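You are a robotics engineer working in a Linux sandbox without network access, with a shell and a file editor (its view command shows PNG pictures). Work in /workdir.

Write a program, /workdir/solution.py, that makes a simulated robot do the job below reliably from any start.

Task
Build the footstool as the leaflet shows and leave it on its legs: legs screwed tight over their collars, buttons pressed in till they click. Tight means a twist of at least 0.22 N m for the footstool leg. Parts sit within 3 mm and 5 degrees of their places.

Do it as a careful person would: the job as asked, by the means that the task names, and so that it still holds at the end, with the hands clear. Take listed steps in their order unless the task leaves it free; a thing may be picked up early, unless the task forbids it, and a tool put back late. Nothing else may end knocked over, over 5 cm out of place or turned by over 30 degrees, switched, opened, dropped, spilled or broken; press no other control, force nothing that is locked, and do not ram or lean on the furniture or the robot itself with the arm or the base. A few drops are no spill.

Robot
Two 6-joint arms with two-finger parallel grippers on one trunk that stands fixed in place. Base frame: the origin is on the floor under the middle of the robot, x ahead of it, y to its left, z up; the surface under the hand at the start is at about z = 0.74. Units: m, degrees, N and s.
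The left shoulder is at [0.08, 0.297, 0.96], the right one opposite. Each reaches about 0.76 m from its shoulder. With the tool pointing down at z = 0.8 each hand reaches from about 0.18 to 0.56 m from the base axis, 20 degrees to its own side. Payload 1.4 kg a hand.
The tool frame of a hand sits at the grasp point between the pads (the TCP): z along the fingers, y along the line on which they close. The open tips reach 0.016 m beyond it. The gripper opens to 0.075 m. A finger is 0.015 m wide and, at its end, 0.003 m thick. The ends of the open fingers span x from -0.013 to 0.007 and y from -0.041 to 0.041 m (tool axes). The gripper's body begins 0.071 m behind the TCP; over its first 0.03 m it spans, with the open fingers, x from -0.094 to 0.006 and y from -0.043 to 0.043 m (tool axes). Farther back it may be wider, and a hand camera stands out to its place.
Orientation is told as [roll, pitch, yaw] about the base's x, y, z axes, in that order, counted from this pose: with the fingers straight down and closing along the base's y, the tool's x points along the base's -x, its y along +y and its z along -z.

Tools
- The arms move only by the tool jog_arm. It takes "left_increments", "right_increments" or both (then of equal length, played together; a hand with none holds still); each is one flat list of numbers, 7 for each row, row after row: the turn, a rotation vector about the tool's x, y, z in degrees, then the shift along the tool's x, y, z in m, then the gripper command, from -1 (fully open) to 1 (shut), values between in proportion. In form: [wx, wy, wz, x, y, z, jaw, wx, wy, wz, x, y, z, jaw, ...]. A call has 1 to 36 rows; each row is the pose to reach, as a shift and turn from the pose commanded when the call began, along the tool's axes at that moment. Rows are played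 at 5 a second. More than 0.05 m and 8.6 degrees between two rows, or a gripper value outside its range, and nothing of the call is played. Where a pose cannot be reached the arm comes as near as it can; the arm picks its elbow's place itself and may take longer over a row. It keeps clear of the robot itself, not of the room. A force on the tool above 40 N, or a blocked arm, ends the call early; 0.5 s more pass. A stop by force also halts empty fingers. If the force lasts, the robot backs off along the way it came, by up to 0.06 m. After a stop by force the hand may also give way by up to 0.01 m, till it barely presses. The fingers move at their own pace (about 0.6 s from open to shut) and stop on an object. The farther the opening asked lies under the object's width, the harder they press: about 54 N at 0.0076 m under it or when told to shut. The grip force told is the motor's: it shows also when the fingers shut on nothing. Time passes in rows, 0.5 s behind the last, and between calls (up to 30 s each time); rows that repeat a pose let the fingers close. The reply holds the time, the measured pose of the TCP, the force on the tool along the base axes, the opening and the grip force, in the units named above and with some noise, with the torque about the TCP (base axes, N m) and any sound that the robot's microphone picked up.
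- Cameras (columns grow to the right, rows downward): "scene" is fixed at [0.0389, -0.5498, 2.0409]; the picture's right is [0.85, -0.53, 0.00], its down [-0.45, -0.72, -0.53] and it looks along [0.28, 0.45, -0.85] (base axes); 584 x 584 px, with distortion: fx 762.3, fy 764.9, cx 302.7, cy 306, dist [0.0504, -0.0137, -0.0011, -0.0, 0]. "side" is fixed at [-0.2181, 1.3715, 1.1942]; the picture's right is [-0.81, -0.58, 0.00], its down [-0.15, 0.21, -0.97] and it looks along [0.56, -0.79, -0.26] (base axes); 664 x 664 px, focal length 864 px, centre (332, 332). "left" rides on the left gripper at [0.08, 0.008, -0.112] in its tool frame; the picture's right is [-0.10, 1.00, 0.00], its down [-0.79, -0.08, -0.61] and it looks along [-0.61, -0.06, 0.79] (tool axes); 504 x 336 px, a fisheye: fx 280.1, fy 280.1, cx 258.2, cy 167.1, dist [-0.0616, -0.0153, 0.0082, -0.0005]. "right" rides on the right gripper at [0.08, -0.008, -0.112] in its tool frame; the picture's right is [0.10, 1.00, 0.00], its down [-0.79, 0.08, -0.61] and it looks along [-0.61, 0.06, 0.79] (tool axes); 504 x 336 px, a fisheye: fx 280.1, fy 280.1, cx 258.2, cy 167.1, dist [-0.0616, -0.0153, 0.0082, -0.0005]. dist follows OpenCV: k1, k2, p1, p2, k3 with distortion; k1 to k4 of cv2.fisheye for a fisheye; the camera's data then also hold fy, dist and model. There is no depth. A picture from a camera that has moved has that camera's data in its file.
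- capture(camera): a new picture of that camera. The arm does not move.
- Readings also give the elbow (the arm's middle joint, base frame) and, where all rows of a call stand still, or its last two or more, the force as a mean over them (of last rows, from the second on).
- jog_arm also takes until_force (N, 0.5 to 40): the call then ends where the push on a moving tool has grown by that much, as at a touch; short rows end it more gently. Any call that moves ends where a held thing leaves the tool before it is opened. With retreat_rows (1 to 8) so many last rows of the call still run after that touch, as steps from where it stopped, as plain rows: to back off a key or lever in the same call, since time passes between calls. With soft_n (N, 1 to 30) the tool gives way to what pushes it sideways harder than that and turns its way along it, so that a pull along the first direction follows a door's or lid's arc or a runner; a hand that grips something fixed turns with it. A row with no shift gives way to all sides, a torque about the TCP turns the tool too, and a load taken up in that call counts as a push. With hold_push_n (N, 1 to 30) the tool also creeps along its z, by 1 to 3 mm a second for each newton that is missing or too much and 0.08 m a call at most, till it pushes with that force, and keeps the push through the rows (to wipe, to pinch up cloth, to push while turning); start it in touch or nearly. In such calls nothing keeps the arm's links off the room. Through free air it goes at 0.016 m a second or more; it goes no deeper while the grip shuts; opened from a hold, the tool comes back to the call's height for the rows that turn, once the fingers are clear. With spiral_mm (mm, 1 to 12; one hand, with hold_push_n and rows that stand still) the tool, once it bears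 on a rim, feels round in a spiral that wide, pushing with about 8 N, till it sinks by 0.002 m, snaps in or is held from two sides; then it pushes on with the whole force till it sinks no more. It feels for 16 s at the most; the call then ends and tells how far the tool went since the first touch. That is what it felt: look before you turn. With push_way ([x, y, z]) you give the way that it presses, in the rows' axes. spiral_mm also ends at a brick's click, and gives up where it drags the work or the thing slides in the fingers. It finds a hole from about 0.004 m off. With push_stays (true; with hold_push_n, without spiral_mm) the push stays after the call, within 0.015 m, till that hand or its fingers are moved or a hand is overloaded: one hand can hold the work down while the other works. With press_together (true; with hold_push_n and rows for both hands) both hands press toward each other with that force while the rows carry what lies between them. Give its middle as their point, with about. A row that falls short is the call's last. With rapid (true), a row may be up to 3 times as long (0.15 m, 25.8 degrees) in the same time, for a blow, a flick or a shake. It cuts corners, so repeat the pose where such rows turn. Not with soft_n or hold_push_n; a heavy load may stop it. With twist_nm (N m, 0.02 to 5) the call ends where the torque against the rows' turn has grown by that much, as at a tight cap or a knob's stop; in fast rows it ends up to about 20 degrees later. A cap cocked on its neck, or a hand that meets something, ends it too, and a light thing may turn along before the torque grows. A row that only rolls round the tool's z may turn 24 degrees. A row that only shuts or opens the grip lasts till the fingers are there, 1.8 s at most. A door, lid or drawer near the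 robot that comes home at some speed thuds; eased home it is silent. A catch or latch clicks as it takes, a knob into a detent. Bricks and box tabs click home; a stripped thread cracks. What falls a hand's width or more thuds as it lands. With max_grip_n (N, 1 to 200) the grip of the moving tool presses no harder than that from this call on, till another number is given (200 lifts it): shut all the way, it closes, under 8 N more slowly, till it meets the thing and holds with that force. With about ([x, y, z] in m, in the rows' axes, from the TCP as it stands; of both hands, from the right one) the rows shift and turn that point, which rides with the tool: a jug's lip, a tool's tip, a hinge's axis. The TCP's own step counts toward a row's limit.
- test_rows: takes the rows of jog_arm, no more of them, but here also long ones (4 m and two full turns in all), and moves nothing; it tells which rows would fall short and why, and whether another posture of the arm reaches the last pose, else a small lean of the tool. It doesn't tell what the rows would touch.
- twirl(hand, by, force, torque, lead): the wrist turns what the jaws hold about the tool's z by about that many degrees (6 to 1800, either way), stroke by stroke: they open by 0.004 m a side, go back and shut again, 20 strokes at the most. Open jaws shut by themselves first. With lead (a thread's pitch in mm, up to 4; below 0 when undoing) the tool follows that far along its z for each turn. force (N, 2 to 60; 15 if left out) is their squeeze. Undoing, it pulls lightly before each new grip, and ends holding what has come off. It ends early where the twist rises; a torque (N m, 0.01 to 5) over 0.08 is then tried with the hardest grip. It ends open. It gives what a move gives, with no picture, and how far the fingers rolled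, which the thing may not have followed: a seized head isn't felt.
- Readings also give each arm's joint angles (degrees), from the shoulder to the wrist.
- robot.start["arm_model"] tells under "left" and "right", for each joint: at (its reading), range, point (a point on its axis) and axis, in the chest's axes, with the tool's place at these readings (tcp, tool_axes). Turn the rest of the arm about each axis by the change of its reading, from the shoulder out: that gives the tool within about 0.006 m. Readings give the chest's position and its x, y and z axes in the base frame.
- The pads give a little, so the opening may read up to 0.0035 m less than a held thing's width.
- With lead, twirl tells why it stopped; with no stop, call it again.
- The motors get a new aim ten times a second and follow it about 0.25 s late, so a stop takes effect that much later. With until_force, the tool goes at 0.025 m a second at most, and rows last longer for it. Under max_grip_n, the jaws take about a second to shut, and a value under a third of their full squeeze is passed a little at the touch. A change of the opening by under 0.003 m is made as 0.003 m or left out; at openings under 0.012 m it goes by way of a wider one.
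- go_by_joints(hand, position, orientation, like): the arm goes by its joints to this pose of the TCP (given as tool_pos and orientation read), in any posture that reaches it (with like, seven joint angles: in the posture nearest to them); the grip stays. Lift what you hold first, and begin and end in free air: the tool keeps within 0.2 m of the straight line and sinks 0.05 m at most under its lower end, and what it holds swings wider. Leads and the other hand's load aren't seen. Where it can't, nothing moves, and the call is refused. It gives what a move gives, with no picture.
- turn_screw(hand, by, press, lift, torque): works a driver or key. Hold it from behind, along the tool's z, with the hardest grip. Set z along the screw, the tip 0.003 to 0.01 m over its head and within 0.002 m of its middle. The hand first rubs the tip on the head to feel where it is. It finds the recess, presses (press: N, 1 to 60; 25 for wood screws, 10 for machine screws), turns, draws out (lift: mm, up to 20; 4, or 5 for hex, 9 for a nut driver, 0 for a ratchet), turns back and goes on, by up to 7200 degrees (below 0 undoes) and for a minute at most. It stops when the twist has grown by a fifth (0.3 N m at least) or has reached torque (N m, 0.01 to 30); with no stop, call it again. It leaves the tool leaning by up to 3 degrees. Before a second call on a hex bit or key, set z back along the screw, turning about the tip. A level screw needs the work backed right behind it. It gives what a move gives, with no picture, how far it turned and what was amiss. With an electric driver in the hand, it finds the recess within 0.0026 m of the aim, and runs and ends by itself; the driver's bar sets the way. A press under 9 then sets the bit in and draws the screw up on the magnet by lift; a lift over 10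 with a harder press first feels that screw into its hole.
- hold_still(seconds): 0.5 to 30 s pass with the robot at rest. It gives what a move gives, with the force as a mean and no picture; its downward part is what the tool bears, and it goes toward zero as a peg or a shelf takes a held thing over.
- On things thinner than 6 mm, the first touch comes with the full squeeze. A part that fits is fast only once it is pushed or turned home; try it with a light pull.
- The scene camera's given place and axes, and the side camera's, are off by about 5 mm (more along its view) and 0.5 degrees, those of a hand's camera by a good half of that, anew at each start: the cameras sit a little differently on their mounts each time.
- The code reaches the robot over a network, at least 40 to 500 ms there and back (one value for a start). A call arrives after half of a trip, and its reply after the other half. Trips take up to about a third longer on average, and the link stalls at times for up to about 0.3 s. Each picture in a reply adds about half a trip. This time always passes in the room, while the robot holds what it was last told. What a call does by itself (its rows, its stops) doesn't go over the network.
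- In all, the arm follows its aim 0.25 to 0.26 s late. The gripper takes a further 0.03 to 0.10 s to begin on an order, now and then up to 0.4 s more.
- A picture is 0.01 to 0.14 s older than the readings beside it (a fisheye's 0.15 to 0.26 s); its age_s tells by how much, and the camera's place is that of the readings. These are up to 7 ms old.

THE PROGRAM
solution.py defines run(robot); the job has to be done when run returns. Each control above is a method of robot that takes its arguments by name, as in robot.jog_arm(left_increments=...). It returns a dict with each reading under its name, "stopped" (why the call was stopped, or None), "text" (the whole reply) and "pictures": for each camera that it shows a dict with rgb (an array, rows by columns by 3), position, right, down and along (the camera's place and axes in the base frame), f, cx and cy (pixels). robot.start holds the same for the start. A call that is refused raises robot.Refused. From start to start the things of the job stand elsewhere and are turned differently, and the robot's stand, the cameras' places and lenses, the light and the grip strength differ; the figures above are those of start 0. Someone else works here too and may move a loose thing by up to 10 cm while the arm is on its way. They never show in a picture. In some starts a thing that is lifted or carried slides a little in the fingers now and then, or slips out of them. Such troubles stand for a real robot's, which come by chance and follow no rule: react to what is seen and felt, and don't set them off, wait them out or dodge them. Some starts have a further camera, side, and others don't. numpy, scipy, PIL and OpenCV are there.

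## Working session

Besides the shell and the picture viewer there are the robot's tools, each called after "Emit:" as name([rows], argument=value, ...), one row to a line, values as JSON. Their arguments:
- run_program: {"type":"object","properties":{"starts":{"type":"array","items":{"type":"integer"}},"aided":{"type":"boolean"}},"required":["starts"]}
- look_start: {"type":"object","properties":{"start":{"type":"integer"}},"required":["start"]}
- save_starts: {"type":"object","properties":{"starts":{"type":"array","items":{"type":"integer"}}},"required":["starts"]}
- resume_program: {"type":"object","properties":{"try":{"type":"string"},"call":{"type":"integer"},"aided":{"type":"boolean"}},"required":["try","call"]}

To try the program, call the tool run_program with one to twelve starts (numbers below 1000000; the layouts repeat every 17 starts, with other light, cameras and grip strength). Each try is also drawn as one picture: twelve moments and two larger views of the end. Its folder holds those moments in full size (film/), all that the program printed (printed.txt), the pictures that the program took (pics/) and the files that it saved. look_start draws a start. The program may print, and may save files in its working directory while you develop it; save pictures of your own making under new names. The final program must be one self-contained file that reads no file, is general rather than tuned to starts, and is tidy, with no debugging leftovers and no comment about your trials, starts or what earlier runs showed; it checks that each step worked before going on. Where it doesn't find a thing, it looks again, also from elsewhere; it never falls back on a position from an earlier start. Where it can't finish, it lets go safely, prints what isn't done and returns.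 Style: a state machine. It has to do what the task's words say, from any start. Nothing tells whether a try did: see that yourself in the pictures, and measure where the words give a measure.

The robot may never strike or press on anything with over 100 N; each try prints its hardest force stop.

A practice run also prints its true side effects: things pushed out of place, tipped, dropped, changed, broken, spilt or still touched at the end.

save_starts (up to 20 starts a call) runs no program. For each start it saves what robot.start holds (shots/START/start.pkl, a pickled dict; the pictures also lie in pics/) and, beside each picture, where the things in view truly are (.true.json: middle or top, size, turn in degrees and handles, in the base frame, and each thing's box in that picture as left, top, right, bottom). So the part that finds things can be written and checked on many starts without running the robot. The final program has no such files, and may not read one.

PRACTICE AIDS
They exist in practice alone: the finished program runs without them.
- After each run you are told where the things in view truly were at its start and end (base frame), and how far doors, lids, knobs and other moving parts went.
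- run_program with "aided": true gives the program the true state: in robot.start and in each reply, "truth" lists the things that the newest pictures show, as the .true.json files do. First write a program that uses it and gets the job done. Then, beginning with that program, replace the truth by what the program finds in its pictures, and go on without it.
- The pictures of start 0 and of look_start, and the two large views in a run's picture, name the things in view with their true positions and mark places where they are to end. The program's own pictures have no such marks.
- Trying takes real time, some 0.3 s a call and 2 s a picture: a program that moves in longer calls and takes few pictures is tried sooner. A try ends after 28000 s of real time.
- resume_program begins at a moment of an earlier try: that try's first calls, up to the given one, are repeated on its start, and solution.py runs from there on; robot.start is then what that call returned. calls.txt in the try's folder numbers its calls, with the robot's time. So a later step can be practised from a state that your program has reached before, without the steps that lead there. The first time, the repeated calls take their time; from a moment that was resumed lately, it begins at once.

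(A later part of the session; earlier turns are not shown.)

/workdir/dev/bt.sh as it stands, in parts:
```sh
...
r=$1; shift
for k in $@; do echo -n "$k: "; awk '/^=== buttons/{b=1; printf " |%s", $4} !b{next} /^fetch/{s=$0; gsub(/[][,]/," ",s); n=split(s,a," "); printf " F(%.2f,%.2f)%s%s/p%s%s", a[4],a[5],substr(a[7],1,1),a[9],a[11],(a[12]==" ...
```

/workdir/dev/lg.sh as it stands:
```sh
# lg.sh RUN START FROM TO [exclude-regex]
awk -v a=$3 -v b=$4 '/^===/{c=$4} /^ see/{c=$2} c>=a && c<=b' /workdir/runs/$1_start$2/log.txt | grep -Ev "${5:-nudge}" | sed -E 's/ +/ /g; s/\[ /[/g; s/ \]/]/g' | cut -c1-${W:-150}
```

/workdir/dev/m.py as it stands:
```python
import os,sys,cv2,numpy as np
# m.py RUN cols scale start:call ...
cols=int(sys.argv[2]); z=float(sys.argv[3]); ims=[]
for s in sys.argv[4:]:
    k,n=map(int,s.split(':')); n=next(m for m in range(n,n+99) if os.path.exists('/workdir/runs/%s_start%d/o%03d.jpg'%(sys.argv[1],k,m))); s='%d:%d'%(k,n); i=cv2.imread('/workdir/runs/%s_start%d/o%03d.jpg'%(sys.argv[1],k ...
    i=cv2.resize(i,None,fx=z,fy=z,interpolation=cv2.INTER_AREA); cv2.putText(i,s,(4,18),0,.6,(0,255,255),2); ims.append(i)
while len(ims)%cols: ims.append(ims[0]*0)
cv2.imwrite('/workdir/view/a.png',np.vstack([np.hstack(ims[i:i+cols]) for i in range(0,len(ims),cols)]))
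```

```bash
cd /workdir/dev; bash lg.sh 035 81 493 640 'see |eased|find|lifted|seen |nudge' | cut -c1-170 | head -50; bash lg.sh 035 81 1250 1400 'see |eased|lifted|seen |nudge' | cut -c1-170 | head -30; echo; for d in ../runs/03[0-5]*; do grep -H -A1 "^drag" $d/log.txt | grep -v "^--" | grep -v "see\|eased" | sed 's/..\/runs\///; s/\/log.txt//' | cut -c1-130 | grep -v start81 ; done | head -60
```

```text
=== clear_bench call 493 t 1008 cpu 206
drag slat at [0.185, 0.193, 0.745] left cost 9.7 pitch 25 [0.04 0.02 0.]
=== clear_bench call 509 t 1050 cpu 219
drag slat at [0.187, 0.209, 0.745] left cost 6.5 pitch 25 [0.06 0.04 0.]
lost sight of the slat at [0.252, 0.246, 0.745]
clear_bench: the slat at [0.252, 0.246, 0.745] is not where it should be
=== clear_bench call 521 t 1083 cpu 235
drag slat at [0.19, 0.188, 0.746] left cost 7.1 pitch 25 [0.04 0.02 0.]
=== clear_bench call 539 t 1125 cpu 249
drag slat at [0.194, 0.217, 0.745] left cost 5.2 pitch 25 [0.04 0.02 0.]
=== clear_bench call 552 t 1158 cpu 265
drag slat at [0.198, 0.232, 0.745] left cost 3.5 pitch 25 [0.06 0.04 0.]
lost sight of the slat at [0.198, 0.232, 0.745]
clear_bench: the slat at [0.198, 0.232, 0.745] is not where it should be
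=== clear_bench call 556 t 1179 cpu 282
drag slat at [0.199, 0.192, 0.746] left cost 4.9 pitch 25 [0.06 0.1 0.]
lost sight of the slat at [0.258, 0.295, 0.746]
clear_bench: the slat at [0.258, 0.295, 0.746] is not where it should be
=== clear_bench call 581 t 1250 cpu 302
drag slat at [0.202, 0.199, 0.746] left cost 4.8 pitch 25 [0.06 0.1 0.]
lost sight of the slat at [0.262, 0.303, 0.746]
clear_bench: the slat at [0.262, 0.303, 0.746] is not where it should be
=== clear_bench call 602 t 1298 cpu 316
shift slat at [0.225, 0.24, 0.745] left cost 9.4 pitch 30 [0.39 0.54 0.8] -170
grasp miss [1.7 -0.98 -10.55]
grip 0.0 45.0
clear_bench: the fingers missed the slat at [0.224, 0.24, 0.745]
=== clear_bench call 618 t 1325 cpu 319
shift slat at [0.224, 0.24, 0.745] left cost 10.9 pitch 30 [0.31 0.53 0.8] -170
grasp miss [1.73 -1.13 -9.65]
grip 0.0 43.8
clear_bench: the fingers missed the slat at [0.224, 0.24, 0.745]
=== clear_bench call 632 t 1344 cpu 320
=== collars call 636 t 1350 cpu 320
=== draw_near call 637 t 1351 cpu 320
=== legs call 638 t 1353 cpu 321
fetch leg at [0.441, -0.062, 0.805] right cost 0.4 pitch 28 False
=== slats call 1252 t 2445 cpu 393
drag slat at [0.199, -0.012, 0.746] left cost 12.0 pitch 25 [0.03 0.02 0.]
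drag slat at [0.202, 0.008, 0.746] left cost 9.5 pitch 25 [0.03 0. 0.]
drag slat at [0.209, 0.013, 0.746] left cost 7.4 pitch 25 [0.02 -0.01 0.]
drag slat at [0.212, 0.01, 0.746] left cost 8.0 pitch 25 [0.02 -0.01 0.]
lost sight of the slat at [0.217, 0.004, 0.746]
slats: no hand can bring the slat at [0.217, 0.004, 0.746] to its place
=== slats call 1303 t 2541 cpu 418
 found again stool at [0.425, 0.069, 0.891]
 find slat tilt 0 [216.45 3.36 745.48] match 0.91
lost sight of the slat at [0.216, 0.003, 0.745]
slats: no hand can bring the slat at [0.216, 0.003, 0.745] to its place
=== slats call 1313 t 2555 cpu 419
 find slat tilt 0 [216.65 4.06 745.52] match 0.92
lost sight of the slat at [0.217, 0.004, 0.746]
slats: no hand can bring the slat at [0.217, 0.004, 0.746] to its place
=== slats call 1320 t 2565 cpu 420
 find slat tilt 0 [216.61 3.98 745.52] match 0.92
lost sight of the slat at [0.217, 0.004, 0.746]
slats: no hand can bring the slat at [0.217, 0.004, 0.746] to its place
=== slats call 1327 t 2575 cpu 421
 find slat tilt 0 [216.65 3.93 745.51] match 0.90
lost sight of the slat at [0.217, 0.004, 0.746]
slats: no hand can bring the slat at [0.217, 0.004, 0.746] to its place
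=== slats call 1334 t 2584 cpu 422
 find slat tilt 0 [216.6 3.66 745.51] match 0.92
lost sight of the slat at [0.217, 0.004, 0.746]
slats: no hand can bring the slat at [0.217, 0.004, 0.746] to its place
=== slats call 1341 t 2594 cpu 423
 find slat tilt 0 [216.59 4.03 745.51] match 0.90

030_start22:drag pad at [0.465, 0.052, 0.924] left cost 3.0 pitch 25 [0.06 0.03 0.  ]
030_start22:drag pad at [0.465, 0.052, 0.925] left cost 1.6 pitch 25 [-0.04  0.02  0.  ]
030_start22:drag pad at [0.464, 0.054, 0.925] left cost 1.6 pitch 25 [-0.04  0.02  0.  ]
030_start22:drag pad at [0.464, 0.053, 0.926] left cost 1.6 pitch 25 [-0.04  0.02  0.  ]
030_start22:drag pad at [0.466, 0.054, 0.925] left cost 1.6 pitch 25 [-0.04  0.02  0.  ]
030_start22:drag pad at [0.467, 0.055, 0.925] left cost 1.7 pitch 25 [-0.04  0.    0.  ]
030_start22:drag pad at [0.464, 0.053, 0.926] left cost 1.6 pitch 25 [-0.04  0.02  0.  ]
030_start22:drag pad at [0.465, 0.052, 0.926] left cost 1.6 pitch 25 [-0.04  0.02  0.  ]
030_start22:drag pad at [0.465, 0.053, 0.926] left cost 1.6 pitch 25 [-0.04  0.02  0.  ]
030_start22:drag pad at [0.465, 0.052, 0.926] left cost 1.6 pitch 25 [-0.04  0.02  0.  ]
030_start22:drag pad at [0.466, 0.054, 0.925] left cost 1.6 pitch 25 [-0.04  0.02  0.  ]
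031_start28:drag slat at [0.182, 0.096, 0.746] left cost 9.1 pitch 25 [0.03 0.   0.  ]
031_start28:drag slat at [0.182, 0.095, 0.746] left cost 9.2 pitch 25 [0.03 0.   0.  ]
031_start28:drag slat at [0.182, 0.095, 0.746] left cost 9.2 pitch 25 [0.03 0.   0.  ]
031_start28:drag slat at [0.182, 0.095, 0.746] left cost 9.2 pitch 25 [0.03 0.   0.  ]
031_start28:drag slat at [0.182, 0.095, 0.746] left cost 9.2 pitch 25 [0.03 0.   0.  ]
031_start28:drag slat at [0.182, 0.095, 0.746] left cost 9.2 pitch 25 [0.03 0.   0.  ]
031_start28:drag slat at [0.182, 0.095, 0.746] left cost 9.2 pitch 25 [0.03 0.   0.  ]
031_start28:drag slat at [0.182, 0.095, 0.746] left cost 9.2 pitch 25 [0.03 0.   0.  ]
031_start28:drag slat at [0.182, 0.095, 0.746] left cost 9.2 pitch 25 [0.03 0.   0.  ]
031_start30:drag slat at [0.199, 0.262, 0.746] left cost 3.8 pitch 25 [0.04 0.06 0.  ]
031_start30:drag slat at [0.18, -0.003, 0.746] right cost 6.4 pitch 25 [0.04 0.   0.  ]
031_start30:drag button at [0.363, -0.156, 0.757] right cost 3.0 pitch 62 [-0.   -0.07  0.  ]
031_start30:drag button at [0.361, -0.169, 0.753] right cost 2.6 pitch 62 [-0.   -0.07  0.  ]
031_start30:drag button at [0.362, -0.168, 0.753] right cost 2.6 pitch 62 [-0.   -0.07  0.  ]
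031_start30:drag button at [0.362, -0.168, 0.753] right cost 2.6 pitch 62 [-0.   -0.07  0.  ]
031_start30:drag button at [0.361, -0.168, 0.753] right cost 2.6 pitch 62 [-0.   -0.07  0.  ]
031_start30:drag button at [0.361, -0.168, 0.753] right cost 2.6 pitch 62 [-0.   -0.07  0.  ]
031_start30:drag button at [0.361, -0.167, 0.753] right cost 2.6 pitch 62 [-0.   -0.07  0.  ]
031_start30:drag button at [0.361, -0.167, 0.753] right cost 2.6 pitch 62 [-0.   -0.07  0.  ]
031_start30:drag button at [0.361, -0.167, 0.753] right cost 2.6 pitch 62 [-0.   -0.07  0.  ]
031_start46:drag button at [0.729, -0.029, 0.757] right cost 3.4 pitch 62 [-0.02 -0.01  0.  ]
031_start46:drag button at [0.721, -0.035, 0.752] right cost 3.2 pitch 62 [-0.04 -0.02  0.  ]
031_start46:drag button at [0.733, -0.02, 0.753] right cost 7.5 pitch 62 [-0.1  -0.06  0.  ]
031_start46:drag button at [0.729, -0.039, 0.754] right cost 3.4 pitch 62 [-0.06 -0.04  0.  ]
031_start46:drag button at [0.736, -0.045, 0.753] right cost 3.8 pitch 62 [-0.06 -0.04  0.  ]
031_start46:drag button at [0.731, -0.039, 0.754] right cost 3.3 pitch 62 [-0.06 -0.04  0.  ]
031_start46:drag button at [0.733, -0.038, 0.754] right cost 3.4 pitch 62 [-0.06 -0.04  0.  ]
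031_start46:drag button at [0.734, -0.037, 0.753] right cost 3.4 pitch 62 [-0.06 -0.04  0.  ]
034_start41:drag leg at [0.534, -0.035, 0.757] right cost 8.6 pitch 25 [-0.01 -0.01  0.  ]
034_start45:drag slat at [0.182, 0.096, 0.746] left cost 5.3 pitch 25 [0.04 0.   0.  ]
034_start45:drag slat at [0.185, 0.096, 0.746] left cost 6.5 pitch 25 [ 0.03 -0.02  0.  ]
034_start45:drag slat at [0.201, 0.086, 0.746] left cost 6.7 pitch 25 [0.01 0.02 0.  ]
034_start45:drag slat at [0.177, 0.322, 0.746] left cost 11.9 pitch 40 [0.04 0.06 0.  ]
034_start45:drag slat at [0.207, 0.375, 0.746] left cost 3.3 pitch 25 [0.03 0.   0.  ]
034_start45:drag slat at [0.214, 0.377, 0.746] left cost 3.0 pitch 25 [0.02 0.01 0.  ]
034_start47:drag slat at [0.199, 0.262, 0.746] left cost 3.6 pitch 25 [0.04 0.06 0.  ]
034_start47-STOP ['time: 164.4', "left hand out of reach, approached as far as the arm can: row 10 (row 10: the arm would meet the
034_start47:drag slat at [0.199, 0.262, 0.746] left cost 4.3 pitch 40 [0.04 0.06 0.  ]
034_start47:drag slat at [0.179, -0.005, 0.746] right cost 5.9 pitch 25 [0.05 0.   0.  ]
034_start47:drag slat at [0.184, -0.004, 0.746] right cost 4.5 pitch 25 [0.05 0.   0.  ]
034_start47:drag slat at [0.187, -0.005, 0.746] right cost 3.7 pitch 25 [0.05 0.   0.  ]
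034_start56:drag button at [0.263, 0.013, 0.753] right cost 7.4 pitch 50 [-0.   -0.07  0.  ]
035_start72:drag button at [0.281, 0.028, 0.753] left cost 3.5 pitch 0 [ 0.04 -0.06  0.  ]
```

```bash
cd /workdir/dev; ls ../runs/035_start81/o*.jpg | sed 's/.*\/o//; s/.jpg//' | sort -n | awk '$1>75 && $1<640' | tr '\n' ' '; grep -n "" ../runs/035_start81/calls.txt | sed -n '120,136p' | cut -c1-150
```

```text
078 087 091 095 109 112 116 120 123 133 137 140 144 152 158 161 165 177 183 190 193 197 209 215 222 225 228 235 239 246 249 253 261 267 274 279 288 295 305 309 312 315 319 330 338 347 351 354 357 362 371 379 388 392 395 398 407 411 415 421 430 438 447 451 462 466 477 481 492 497 508 512 520 524 527 530 538 542 551 555 559 562 566 570 580 584 587 590 601 605 608 611 624 120:120 232.8 s capture
121:121 245.1 s jog_arm
122:122 246.2 s hold_still
123:123 246.3 s capture
124:124 248.7 s jog_arm
125:125 249.9 s jog_arm
126:126 251.1 s jog_arm
127:127 252.7 s jog_arm
128:128 256.3 s jog_arm
129:129 257.7 s jog_arm
130:130 259.4 s jog_arm
131:131 260.4 s jog_arm
132:132 261.5 s hold_still
133:133 261.6 s capture
134:134 262.9 s hold_still
135:135 266.0 s jog_arm
136:136 267.1 s hold_still
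```

```bash
cd /workdir/dev; python m.py 035 3 0.47 81:123 81:133 81:295 81:305 81:319 81:330 81:570 81:580 81:611; sed -n 1,274p src/40_arm.py
```

```text
# ---------------------------------------------------------------- moving an arm

STIFFNESS = np.array([80.0, 80.0, 80.0, 10.0, 10.0, 10.0])
FRICTION = np.array([0.25, 1.1, 1.0, 0.62, 0.58, 0.64]) * DEG
SAG = np.array([0, 0, -0.2, 0.05, 0, 0.1]) * DEG
NIP = np.array([0, 0, -0.009])


class Arm:
    """One arm. Postures are true joint angles; the aims sent allow for errors, friction and load."""

    ROWS = 30

    def __init__(self, robot, side):
        self.robot, self.side = robot, side
        self.heard = []
        self.read(robot.start)
        self.aim, self.jaw = self.q.copy(), OPEN
        self.in_step = False
        self.slack, self.way = np.zeros(6), np.zeros(6)
        self.sag, self.friction = SAG.copy(), FRICTION.copy()
        self.burden, self.burden_at = np.zeros(3), NIP
        self.held = self.move = self.gripped = None
        self.greys, self.stops = [], []
        picture = robot.start["pictures"].get(side) or robot.capture(camera=side)["pictures"][side]
        u, _, vt = np.linalg.svd(np.array([picture["right"], picture["down"], picture["along"]]).T)
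        self.errors = Errors(side, inv(forward(side, self.q)) @ pose(picture["position"], u @ vt))

    def read(self, reply):
        side, sign = self.side, SIDE[self.side]
        j = reply[side + "_joint angles"]
        q = np.array([-sign * j[0], j[1], j[3] - 90, j[4] - 90, sign * (j[5] - 90), sign * j[6]]) * DEG
        told = pose(reply[side + "_tool_pos"],
                    Rotation.from_euler("xyz", reply[side + "_orientation"], degrees=True).as_matrix())
        weights = np.repeat([5.0, 0.75], 3)
        A = jacobian(side, q) * weights[:, None]
        self.q = q + np.linalg.solve(A.T @ A + np.eye(6), A.T @ (gap(forward(side, q), told) * weights))
        self.opening = reply[side + "_grip_width"]
        self.force = np.array(reply[side + "_contact_force"])
        self.torque = np.array(reply[side + "_ft_torque"])
        self.reply = reply
        if reply.get("heard"):
            self.heard.append(str(reply["heard"]))
            print("HEARD", reply["heard"])  # DEV

    def load_torques(self, q=None):
        """What the outer force that the hand is meant to bear puts on the joints."""
        q = self.q if q is None else q
        if not self.burden.any():
            return np.zeros(6)
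        q = q + self.errors.values[Errors.ZERO]
        return self.burden @ jacobian(self.side, q, carry(forward(self.side, q), self.burden_at))[:3]

    @property
    def posture(self):
        return self.errors.joints(self.q, self.slack, self.load_torques())

    @property
    def pose(self):
        return self.hand_at(self.posture)

    def hand_at(self, posture):
        return self.errors.stand() @ forward(self.side, posture)

    def reach(self, T):
        return inverse(self.side, inv(self.errors.stand()) @ T)

    def room(self, posture, weight=np.zeros(3), at=NIP):
        """How far from the joints' limits a posture is, and the aim that would bear a weight in it."""
        q = posture - self.errors.values[Errors.ZERO]
        if norm(weight) < 2:
            return joint_room(q)
        T, places, axes, _ = chain(self.side, posture)
        point = T[..., :3, 3] + (T[..., :3, :3] @ at[..., None])[..., 0]
        give = np.sum(axes * cross(point[..., None, :] - places, weight), -1) / STIFFNESS
        sinking = np.nan_to_num(give ** 2 @ STIFFNESS / norm(weight) - 5 * MM * norm(weight))
        off = np.nan_to_num(norm(np.sum(give[..., None] * cross(axes, T[..., None, :3, 3] - places), -2)))
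        return np.min([joint_room(q), joint_room(q - give) + 2 * DEG, np.interp(sinking, [0.02, 0.045, 0.06], [90, 10, 1.55]) * DEG,
                       np.interp(off, [0.045, 0.068, 0.082, 0.11], [90, 6, 2.5, 1.55]) * DEG], 0)

    def within_limits(self, posture):
        """The posture within the joints' limits that brings the hand nearest to where this one would."""
        zero = self.errors.values[Errors.ZERO]
        give = self.load_torques(posture - zero) / STIFFNESS
        low, high = zero + [JOINT_LOW + DEG + np.maximum(give, 0), JOINT_HIGH - DEG + np.minimum(give, 0)]
        T, q, weights = forward(self.side, posture), np.clip(posture, low, high), np.repeat([1, 0.1], 3)
        for _ in range(4 * (q != posture).any()):
            J = jacobian(self.side, q) * weights[:, None] * ((q > low) & (q < high))
            step = np.linalg.solve(J.T @ J + 1e-3 * np.eye(6), J.T @ (weights * gap(forward(self.side, q), T)))
            q = np.clip(q + step, low, high)
        return q

    def clicked(self):
        """Whether something has been heard to snap in, and not to pop out again."""
        sounds = " ".join(self.heard)
        return max(sounds.rfind("snap"), sounds.rfind("click")) > sounds.rfind("pop")

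    def pace(self):
        """A heavy load is moved slowly."""
        return 1 - 0.6 * ramp(norm(self.burden), 1, 6)

    def look(self):
        """Pictures come late, so the arm first has to stand still for a moment."""
        self.read(self.robot.hold_still(seconds=0.5))
        return View(self.robot.capture(camera=self.side)["pictures"][self.side], self)

    def rows_to(self, aim, back, length):
        """The rows that take the aim on to this one, as counted in a call, none of them too long."""
        step = gap(forward(self.side, self.aim), forward(self.side, aim))
        count = int(max(norm(step[:3]) / 0.047, norm(step[3:]) / (8 * DEG)) / length) + 1
        steps, self.aim = back @ forward(self.side, np.linspace(self.aim, aim, count + 1)[1:]), aim
        return np.c_[rotvec(steps[:, :3, :3]) * TOOL_AXES / DEG, steps[:, :3, 3] * TOOL_AXES,
                     np.full(count, np.clip(1 - 2 * self.jaw / OPEN, -1, 1))].tolist()

    def eased(self, q, neutral):
        """A call counts as blocked if it ends farther off its aim than the force told accounts for. Gives a safe aim
        if one is needed: first the joints' friction is taken up the other way, then the hand is left to give."""
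        J = jacobian(self.side, q)
        off = J[:3] @ (self.aim - q)
        excess = unit(off) @ (J[:3] - 5 * MM * STIFFNESS * inv(J).T[:3])
        best = neutral - 0.7 * self.friction * np.sign(excess)
        now, lowest = excess @ (self.aim - q), excess @ (best - q)
        if norm(off) < 0.046 or now < 0.036:
            return None
        print("  eased", np.array([norm(off), now, lowest]) / MM)  # DEV
        aim = self.aim + (best - self.aim) * ramp(0.035, now, min(lowest, now - MM))
        return q + (aim - q) * 0.045 / max(lowest, 0.045)

    def pause(self, steps):
        """After how many steps to end a call: late, but where a load does not draw the hand far off its aim."""
        if len(steps) <= self.ROWS:
            return len(steps)
        read, aimed = (forward(self.side, np.array([step[i] for step in steps[2:self.ROWS]]))[:, :3, 3] for i in (1, 2))
        return self.ROWS - np.maximum(norm(aimed - read), 0.062)[::-1].argmin()

    def send(self, steps, **options):
        """Play steps: the joints' aim, the readings that it should lead to, the aim without friction, the opening."""
        self.regain_step()
        while steps:
            back, rows, later = inv(forward(self.side, self.aim)), [], len(steps) - self.pause(steps)
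            while len(steps) > later and len(rows) < self.ROWS:
                aim, q, neutral, self.jaw = steps.pop(0)
                rows += self.rows_to(np.clip(aim, JOINT_LOW, JOINT_HIGH), back, 3 if options.get("rapid") else 1)
            aim = self.eased(q, neutral)
            if aim is not None:
                rows += self.rows_to(np.clip(aim, JOINT_LOW, JOINT_HIGH), back, 1)
                rows += rows[-1:] * 2
            self.read(self.robot.jog_arm(**{self.side + "_increments": sum(rows, [])}, **options))
            if self.reply["stopped"] or "out of reach" in self.reply["text"]:
                print("STOP", [l for l in self.reply["text"].split("\n") if not l.startswith(("left_", "right_", "chest"))], self.q / DEG, self.aim / DEG, self.force)  # DEV
                self.lose_step()
                if "torque grew" in str(self.reply["stopped"]):
                    return
                self.stops += [self.q] * ("left the tool" not in str(self.reply["stopped"]))
                raise Trouble(f"the {self.side} arm was stopped: {self.reply['stopped'] or 'out of reach'}")

    def holding_aim(self):
        """The aim that keeps the hand where it is, with any weight that it bears."""
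        aim = self.q + self.sag - self.load_torques() / STIFFNESS * bool(self.held and self.burden[2] < 0)
        return np.clip(aim, JOINT_LOW + DEG, JOINT_HIGH - DEG)

    def lose_step(self):
        self.aim, self.in_step = self.holding_aim(), False

    def regain_step(self):
        """After a call that ended at an aim of the robot's own choosing, set a known one."""
        if not self.in_step:
            aim = self.holding_aim()
            T = forward(self.side, aim)
            with suppress(self.robot.Refused):
                self.read(self.robot.go_by_joints(
                    hand=self.side, position=T[:3, 3].tolist(), like=self.reply[self.side + "_joint angles"],
                    orientation=Rotation.from_matrix(T[:3, :3]).as_euler("xyz", degrees=True).tolist()))
                self.aim, self.in_step = (self.q.copy(), False) if self.reply["stopped"] else (aim, True)

    def follow(self, postures, rest=2, jaw=None, burden=None, free=True, **options):
        """Go through postures, a row each. In free air, learn how far each joint trails its aim."""
        if not np.isfinite(postures).all():
            raise Trouble(f"the {self.side} arm cannot reach that far")
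        jaws = np.broadcast_to(self.jaw if jaw is None else jaw, len(postures))
        burdens = np.linspace(self.burden, self.burden if burden is None else burden, len(postures) + 1)
        start = last = self.q
        steps, way = [], np.zeros(6)
        idle = self.aim + self.load_torques() / STIFFNESS - self.q - self.sag
        idle = np.clip(idle, -0.8 * self.friction, 0.8 * self.friction)
        for posture, self.burden, jaw in zip(postures, burdens[1:], jaws):
            load = self.load_torques(posture - self.errors.values[Errors.ZERO])
            q = self.errors.readings(posture, self.slack, load)
            moving = np.abs(q - last) > 0.03 * DEG
            way, last = np.where(moving, np.sign(q - last), way), np.where(moving, q, last)
            neutral = q + self.sag - load / STIFFNESS
            steps.append((neutral + np.where(way, way * self.friction, idle), q, neutral, jaw))
        self.send(steps + steps[-1:] * rest, **options)
        went = self.q - start
        far = np.abs(last - start) > 0.5 * DEG
        self.slack = np.where(far, way, np.clip(self.slack + went / (0.1 * DEG), -1, 1))
        if free and rest:
            short = np.clip(last - self.q, -DEG, DEG) * np.abs(way)
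            turned = (way * self.way < 0) & ~far
            share = np.where(turned, 0.4, 0.1)
            self.friction = np.clip(self.friction + share * short * way, 0.4 * FRICTION, 1.6 * FRICTION)
            self.sag = np.clip(self.sag + (0.95 - share) * short, -3 * DEG, 3 * DEG)
        self.way = np.where(way != 0, way, self.way)

    def glide(self, T, step=0.012, partly=False, **options):
        """Go straight to a pose; if it need be reached only partly, as near as the joints allow."""
        start, way = self.pose, gap(self.pose, T)
        count = int(max(norm(way[:3]), 0.2 * norm(way[3:])) / step) + 1
        postures = self.reach(np.array([moved(start, way * (i + 1) / count) for i in range(count)]))
        postures = [self.within_limits(posture) for posture in postures if np.isfinite(posture).all()]
        short = gap(self.hand_at(postures[-1]), T) if postures else way
        if not postures or max(norm(short[:3]), 0.1 * norm(short[3:])) > (0.03 if partly else 0.004):
            raise Trouble(f"the {self.side} arm cannot reach {np.round(T[:3, 3], 3)}")
        self.follow(postures, **options)

    def miss(self, T, point=NIP):
        return carry(T, point) - carry(self.pose, point)

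    def settle(self, T, within=2.5 * MM, point=NIP, **options):
        for _ in range(3):
            if norm(self.miss(T, point)) > within:
                self.glide(T, **options)

    def home_in(self, T, push=np.zeros(3)):
        """Bring the open fingers to a grasp, aiming the farther beyond it the longer they fall short."""
        for _ in range(3):
            if norm(self.miss(T) @ T[:3, :3] * [1, 0.5, 1]) > 2 * MM:
                self.glide(shifted(T, push), free=False, partly=True)
                push = push + 0.6 * np.clip(self.miss(T), -5 * MM, 5 * MM)

    def wrist_turn(self, point, way):
        """The turn of the wrist's joints that shifts a point of the hand this way, seen from above."""
        posture = self.posture
        J = jacobian(self.side, posture, carry(forward(self.side, posture), point))[:2] * [0, 0, 0, 1, 1, 0]
        return way[..., :2] @ np.linalg.solve(J @ J.T + 0.03 ** 2 * np.eye(2), J)

    def nudge(self, point, goal, within=0.5 * MM):
        """Bring a point of the hand over a goal by the wrist alone, whose joints move most finely."""
        for _ in range(5):
            way = goal - carry(self.pose, point)
            print("  nudge", way / MM)  # DEV
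            if norm(way[:2]) < within:
                break
            self.follow([self.posture + self.wrist_turn(point, 0.85 * way)])

    def grip(self, opening, **options):
        """Move the fingers alone."""
        self.jaw = opening
        row = [0.0] * 6 + [float(np.clip(1 - 2 * opening / OPEN, -1, 1))]
        for _ in range(3):
            self.read(self.robot.jog_arm(**{self.side + "_increments": row}, **options))
            if self.reply["stopped"]:
                self.lose_step()
            if opening or self.reply[self.side + "_grip_force"] > 8:
                break

    def swing(self, *postures, pace=1.0, **options):
        """Go by the joints through these postures, starting and ending gently."""
        if np.abs(self.sag).max() > 1.3 * DEG and norm(self.burden) < 1:  # No joint trails a known aim that far.
            self.sag = SAG.copy()
            self.lose_step()
        corners = [self.posture, *postures]
        path = np.vstack([np.linspace(a, b, 12) for a, b in zip(corners, corners[1:])])
        T = forward(self.side, path)
        turns = norm(rotvec(T[1:, :3, :3] @ T[:-1, :3, :3].transpose(0, 2, 1)))
        rows = np.max([norm(np.diff(T[:, :3, 3], axis=0)) / 0.04, turns / (6.8 * DEG),
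                       np.abs(np.diff(path, axis=0)).max(1) / (12 * DEG)], 0)
        rows = np.r_[0, np.cumsum(rows / pace + 1e-9)]
        count = int(rows[-1]) + 2
        steps = np.minimum(1, np.minimum(np.arange(count) + 1.2, np.arange(count)[::-1] + 0.8) / 2)
        at = np.cumsum(steps) / steps.sum() * rows[-1]
        self.follow(np.array([np.interp(at, rows, joint) for joint in path.T]).T, **options)
```

View /workdir/view/a.png

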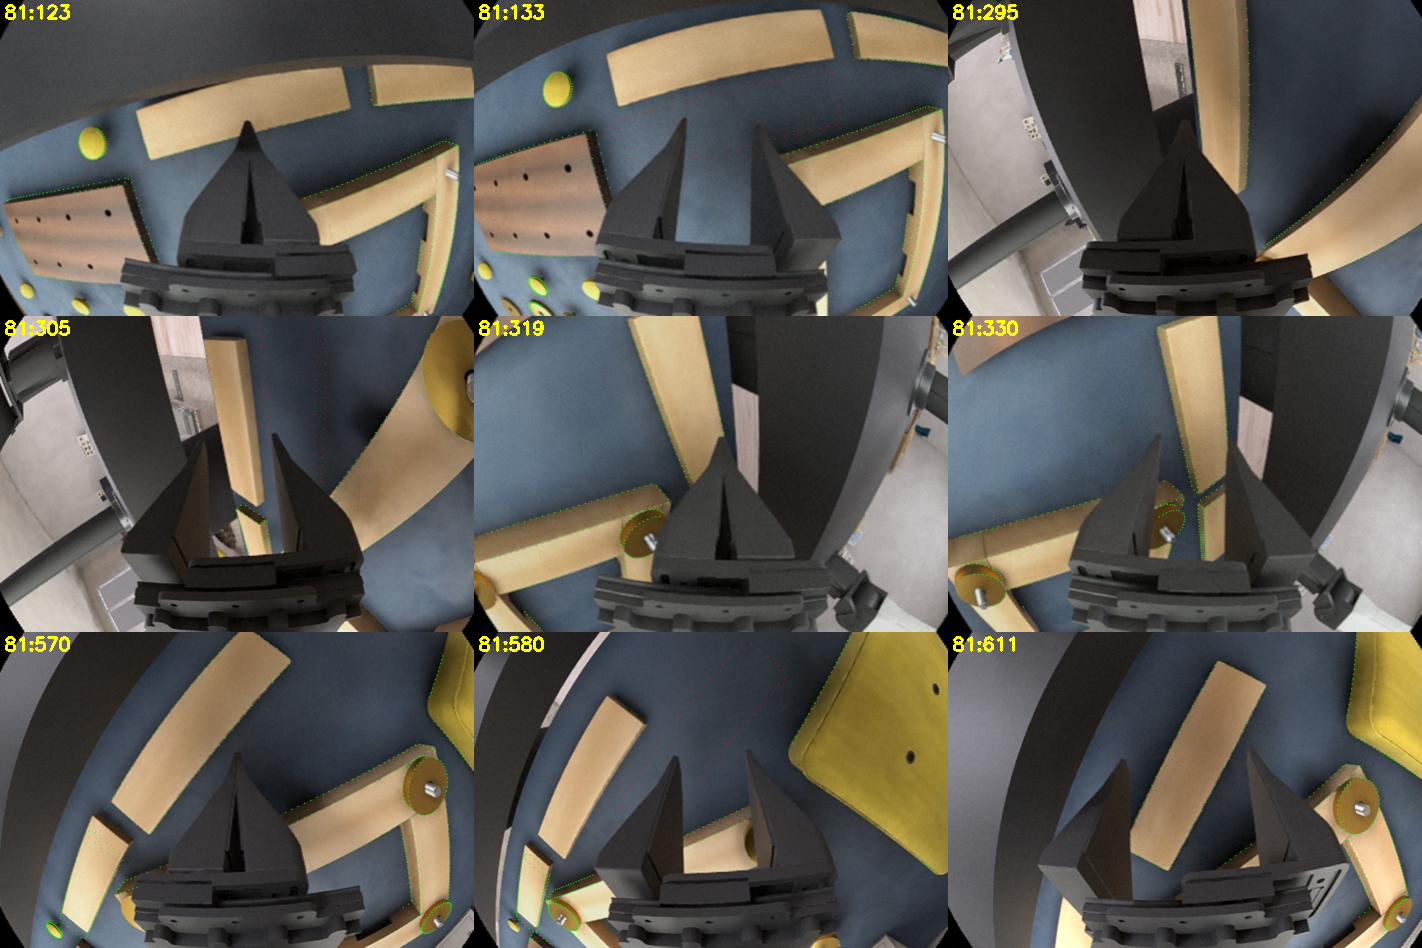

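```bash
cd /workdir/dev; cat src/50_plan.py; sed -n '/def drag/,/def pick/p' src_031/60_handle.py | tail -22
```

```text
# ---------------------------------------------------------------- keeping clear

# Balls that fill the robot's parts, in mm: x, y, z, radius. A finger's y counts from its inner face.
FINGER_BALLS = np.array([
    [-5.5, 1.7, -14.4, 1.7], [0, 1.7, -14.4, 1.7], [5.5, 1.7, -14.4, 1.7], [-5, 2.5, -4, 2.5], [3, 2.5, -4, 2.5],
    [11, 2.5, -4, 2.5], [-4, 3.3, 5, 3.3], [7, 3.3, 5, 3.3], [18, 3.3, 5, 3.3], [-3, 4.5, 16, 4.5],
    [11, 4.5, 16, 4.5], [25, 4.5, 16, 4.5], [0, 7, 29, 7], [15, 7, 29, 7], [30, 7, 29, 7],
    [3, 10, 44, 10], [21, 10, 44, 10], [40, 10, 46, 10], [4, 13, 61, 13], [27, 13, 62, 13],
    [50, 13, 63, 13], [70, 10, 66, 10], [87, 7, 69, 7]]) * MM
HAND_BALLS = np.vstack([
    np.c_[grid([8, 44, 80], [-30, 0, 30], [86]), np.full(9, 17)],
    [[44, 0, 120, 38], [44, 0, 166, 42], [-5, 0, 128, 12], [-28, 0, 126, 10], [-50, 0, 124, 10],
     [-70, 0, 122, 12], [-87, 8, 120, 19], [-87, -8, 120, 19]]]) * MM
LINK_BALLS = (
    (1, np.array([[0, 0, z, 50] for z in (70, 135, 200, 264)]) * MM),
    (2, np.array([[x, 0, 60, 42] for x in (20, 65, 110, 155, 200, 245)]) * MM),
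    (3, np.array([[62, 0, -74, 40], [40, 0, -30, 35]]) * MM))
LINK_COUNT = sum(len(balls) for _, balls in LINK_BALLS)
PLATFORM = Shape("platform", None, [block([-0.3, 0.169], both(0.45), [0.808, 0.866])], [np.zeros((0, 10))])
PARKED = {side: np.array([70 * sign, -10, 22, -20, 0, 0]) * DEG for side, sign in SIDE.items()}
SWEEP = np.array([0.5, 0.4, 0.3, 0.2, 0.15, 0.1])
FAR = 0.06


def arm_balls(arm, postures, opening):
    """Middles of the balls that fill the arm, for each posture, and their radii; fingers first."""
    T, places, _, links = chain(arm.side, postures)
    finger = FINGER_BALLS + [0, opening / 2, 0, 0]
    groups = [(T[:, :3, :3], T[:, :3, 3], np.vstack([finger, finger * [1, -1, 1, 1], HAND_BALLS]))]
    groups += [(links[:, j], places[:, j], balls) for j, balls in LINK_BALLS]
    middles = [balls[:, :3] @ R.transpose(0, 2, 1) + p[:, None] for R, p, balls in groups]
    return carry(arm.errors.stand(), np.hstack(middles)), np.concatenate([g[2][:, 3] for g in groups])


def room_around(middles, radii, bodies):
    """For each set of balls, how near it comes to any of the bodies; FAR at most."""
    room = np.full(middles.shape[:2], FAR)
    radii = np.broadcast_to(radii, room.shape)
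    low, high = middles.min(1) - radii.max() - FAR, middles.max(1) + radii.max() + FAR
    for shape, T in bodies:
        corners = carry(T, shape.corners)
        least, most = corners.min(0), corners.max(0)
        sets = np.flatnonzero(np.all((low < most) & (high > least), 1))
        if len(sets):
            apart = np.maximum(least - middles[sets], middles[sets] - most).max(-1) - radii[sets]
            i, j = np.nonzero(apart < room[sets])
            i = sets[i]
            room[i, j] = np.minimum(room[i, j], shape.distance(carry(inv(T), middles[i, j])) - radii[i, j])
    return room.min(1)


def from_segment(points, a, b):
    share = np.clip(np.sum((points - a) * (b - a), -1) / (norm(b - a) ** 2 + 1e-12), 0, 1)
    return norm(points - a - share[..., None] * (b - a))


def ways_off(arm, T):
    """Straight ways by which a hand may leave a pose, the more natural ones first."""
    inward, ahead, back = unit((ROOT[arm.side] - T[:3, 3]) * [1, 1, 0]), T[:3, 0], T[:3, 2]
    return unit(np.array([Z, Z + back, back, Z + inward, back - ahead, back + ahead, 0.2 * Z - ahead,
                          0.3 * Z + X, 0.3 * Z + SIDE[arm.side] * Y]))


class Space:
    """The room that one arm has, with everything else standing still."""

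    def __init__(self, world, arm, but=(), alone=False):
        self.arm, self.other, self.burden = arm, None, (arm.burden, arm.burden_at)
        self.bodies = world.bodies(*but, *(part for item in (arm, *but) for part in world.family(item)))
        # The robot keeps off its platform going by the arm's readings, so to the arm that seems to lie elsewhere too.
        near = pose([0.22, 0.2 * SIDE[arm.side], 0.78])
        truly = arm.hand_at(inverse(arm.side, near) + arm.errors.values[Errors.ZERO])
        self.bodies += [*world.fixtures, *world.unsafe.values(), (PLATFORM, pose(carry(truly - near, 0.06 * Z)))]
        if not alone:
            other = next(a for a in world.arms if a is not arm)
            self.other = arm_balls(other, other.posture[None], other.opening)
        self.load = np.vstack([np.zeros((0, 3))] + [carry(inv(arm.pose) @ part.pose, part.shape.skin)
                                                    for part in world.family(arm)])
        # The pad is carried nearly level, or its weight turns it in the fingers.
        self.up = arm.held.local[:3, 2] if arm.held and arm.held.shape is PAD else None

    def room(self, postures, opening, load=True):
        """How near the arm, and what it carries, comes to anything in each posture."""
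        reached = self.arm.room(postures, *self.burden * load) > 1.5 * DEG
        if load and self.up is not None:
            tilts = np.arccos(self.arm.hand_at(np.vstack([postures, self.arm.posture]))[:, 2, :3] @ (0.9999 * self.up))
            reached &= tilts[:-1] < max(tilts[-1], 20 * DEG) + 4 * DEG
        room = np.full(len(postures), -1.0)
        if reached.any():
            middles, radii = arm_balls(self.arm, postures[reached], opening)
            apart = middles[..., 2] - TABLE
            if load and len(self.load):
                T = self.arm.hand_at(postures[reached])
                points = self.load @ T[:, :3, :3].transpose(0, 2, 1) + T[:, None, :3, 3]
                own = [(cdist(a, b[-LINK_COUNT:]) - radii[-LINK_COUNT:]).min(1) for a, b in zip(points, middles)]
                apart = np.hstack([np.minimum(points[..., 2] - TABLE, np.add(own, 0.017)), apart])
                middles, radii = np.hstack([points, middles]), np.r_[np.zeros(len(self.load)), radii]
            for end in (ROOT[self.arm.side] - 0.09 * Z, middles[:, 3 - LINK_COUNT, None]):
                own = from_segment(middles[:, :-LINK_COUNT], ROOT[self.arm.side], end) - 0.06
                apart[:, :-LINK_COUNT] = np.minimum(apart[:, :-LINK_COUNT], own)
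            if self.other:
                between = cdist(middles.reshape(-1, 3), self.other[0][0]) - self.other[1] - 0.015
                apart = np.minimum(apart, between.min(1).reshape(apart.shape))
            room[reached] = np.minimum(room_around(middles, radii, self.bodies), (apart - radii).min(1))
        return room

    def way_off(self, T, by, opening):
        """The pose this far from a given one whose straight way leaves the most room."""
        ways = by * ways_off(self.arm, T)
        rooms = [self.room(self.arm.reach(shifted(T, np.linspace(0.2, 1, 5)[:, None] * way)), opening) for way in ways]
        best = np.argmax([room.min() + 0.2 * room.mean() - 0.7 * MM * i for i, room in enumerate(rooms)])
        if rooms[best].min() > -1:
            return shifted(T, ways[best])
        return self.way_off(T, by / 2, opening) if by > 0.015 else T

    def snag(self, a, b, opening, caution):
        """Where the way by the joints fails to keep its distance, if anywhere; less is asked near an end that has less."""
        postures = np.linspace(a, b, int(np.abs(b - a) @ SWEEP / 0.02) + 3)
        places, room = forward(self.arm.side, postures)[:, :3, 3], self.room(postures, opening)
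        asked = (room[[0, -1]] - 3 * MM + 0.15 * cdist(places, places[[0, -1]])).min(1)
        spare = room - np.minimum(asked, caution * np.minimum(asked, 0.022))
        return postures[spare.argmin()] if spare.min() < 0 else None

    def leads(self, posture, opening):
        """Postures by way of which the arm may get clear from this one."""
        arm, T = self.arm, self.arm.hand_at(posture)
        leads = np.vstack([arm.reach(shifted(T, by * ways_off(arm, T))) for by in (0.04, 0.08, 0.13)]
                          + [posture - np.eye(6)[1] * raised * DEG for raised in (12, 24, 40)])
        return leads[self.room(leads, opening) > np.clip(0.7 * self.room(posture[None], opening), 0, 0.022)]

    def waypoints(self, start, goal, opening, dice):
        """Free postures round about the straight way and above it."""
        arm, count = self.arm, 600
        shares = dice.choice([0, 0, 0.25, 0.5, 0.75, 1, 1], (count, 6))
        nodes = start + np.where(dice.random((count, 6)) < 0.7, shares[:, :1], shares) * (goal - start)
        nodes[::5, 1:] += dice.random((count // 5, 1)) * (PARKED[arm.side] - nodes[::5])[:, 1:]
        nodes += dice.uniform(0.1, 1.2, (count, 1)) * dice.normal([0, -14, -15, 0, 0, 0], [20, 20, 20, 25, 10, 20], (count, 6)) * DEG
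        if len(self.load):
            T = arm.hand_at(nodes)
            if self.up is not None:
                T[:, :3, :3] = Rotation.from_rotvec(cross(T[:, :3, :3] @ self.up, 0.9 * Z)).as_matrix() @ T[:, :3, :3]
            lowest = (T[:, 2, :3] @ self.load.T).min(1) + T[:, 2, 3]
            nodes = arm.reach(shifted(T, np.maximum(TABLE + dice.uniform(0.04, 0.11, count) - lowest, 0)[:, None] * Z))
        return nodes[self.room(nodes, opening) > 0.026][:130]

    def route(self, start, goal, opening):
        """Postures that lead to the goal without touching anything, with narrower margins if need be."""
        zero = self.arm.errors.values[Errors.ZERO]
        start = np.clip(start, JOINT_LOW + zero + 4 * DEG, JOINT_HIGH + zero - 2 * DEG)
        if self.snag(start, goal, opening, 1) is None:
            return [goal]
        dice = np.random.default_rng(0)
        ends = np.vstack([start, goal, self.leads(start, opening), self.leads(goal, opening)])
        for caution in (1, 0.5):
            way = self.shortest(np.vstack([ends, self.waypoints(start, goal, opening, dice)]), opening, caution)
            if way:
                return way
        raise Trouble(f"the {self.arm.side} arm finds no free way")

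    def shortest(self, nodes, opening, caution):
        """A free way from the first posture to the second by the others. Legs that pass near a snag are shunned."""
        places, points = forward(self.arm.side, nodes)[:, :3, 3] * [1, 1, 1.6], nodes * SWEEP
        lengths = cdist(places, places) + 0.12 * cdist(nodes, nodes) + 0.03
        untested = np.ones(lengths.shape, bool)
        for _ in range(200):
            before = dijkstra(lengths, indices=0, return_predecessors=True)[1]
            way = [1]
            while way[0] > 0:
                way.insert(0, before[way[0]])
            if way[0] < 0:
                break
            for a, b in zip(way, way[1:]):
                snag = self.snag(nodes[a], nodes[b], opening, caution) if untested[a, b] else None
                untested[a, b] = False
                if snag is not None:
                    lengths[a, b] = lengths[b, a] = np.inf
                    lengths += 0.3 * untested * np.exp(-(from_segment(snag * SWEEP, points, points[:, None]) / 0.07) ** 2)
                    break
            else:
                return list(nodes[way[1:]])
        return None
                for T in (hands, shifted(hands, stroke / 2), shifted(hands, stroke), shifted(hands, 0.015 * Z)):
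                    costs = costs + np.where(space.room(arm.reach(T), 0.0) > 4 * MM, stiff(arm, T), np.inf)
                options.append((costs.min(), arm, shifted(hands[costs.argmin()], -part.place), way, stroke))
        cost, arm, hand, way, stroke = min(options, key=lambda option: option[0], default=[np.inf] * 5)
        if cost == np.inf:
            return False
        print("drag", part, arm.side, "cost %.1f pitch %.0f" % (cost, lean(hand) / DEG), way)  # DEV
        self.travel(arm, Space(self.world, arm).way_off(shifted(hand, part.place + 0.01 * Z), 0.03, OPEN / 2), OPEN / 2)
        self.make_sure(arm, part)
        arm.glide(shifted(hand, part.place + 8 * MM * Z), 0.006, jaw=0.0)
        arm.settle(shifted(hand, part.place + 8 * MM * Z), 1.5 * MM)
        arm.burden_at = NIP
        for T in (shifted(hand, part.place - MM * Z), shifted(hand, part.place - MM * Z + stroke)):
            arm.glide(T, 0.004, burden=3 * Z, free=False, partly=True)
        arm.glide(shifted(arm.pose, 0.015 * Z), burden=np.zeros(3), partly=True)
        self.world.put(part, None, shifted(part.pose, way), 2 * RESTING)
        self.rise(arm, 0.03)
        arm.grip(OPEN / 2)
        self.make_sure(arm, part)
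        return True

    def pick(self, move):
```

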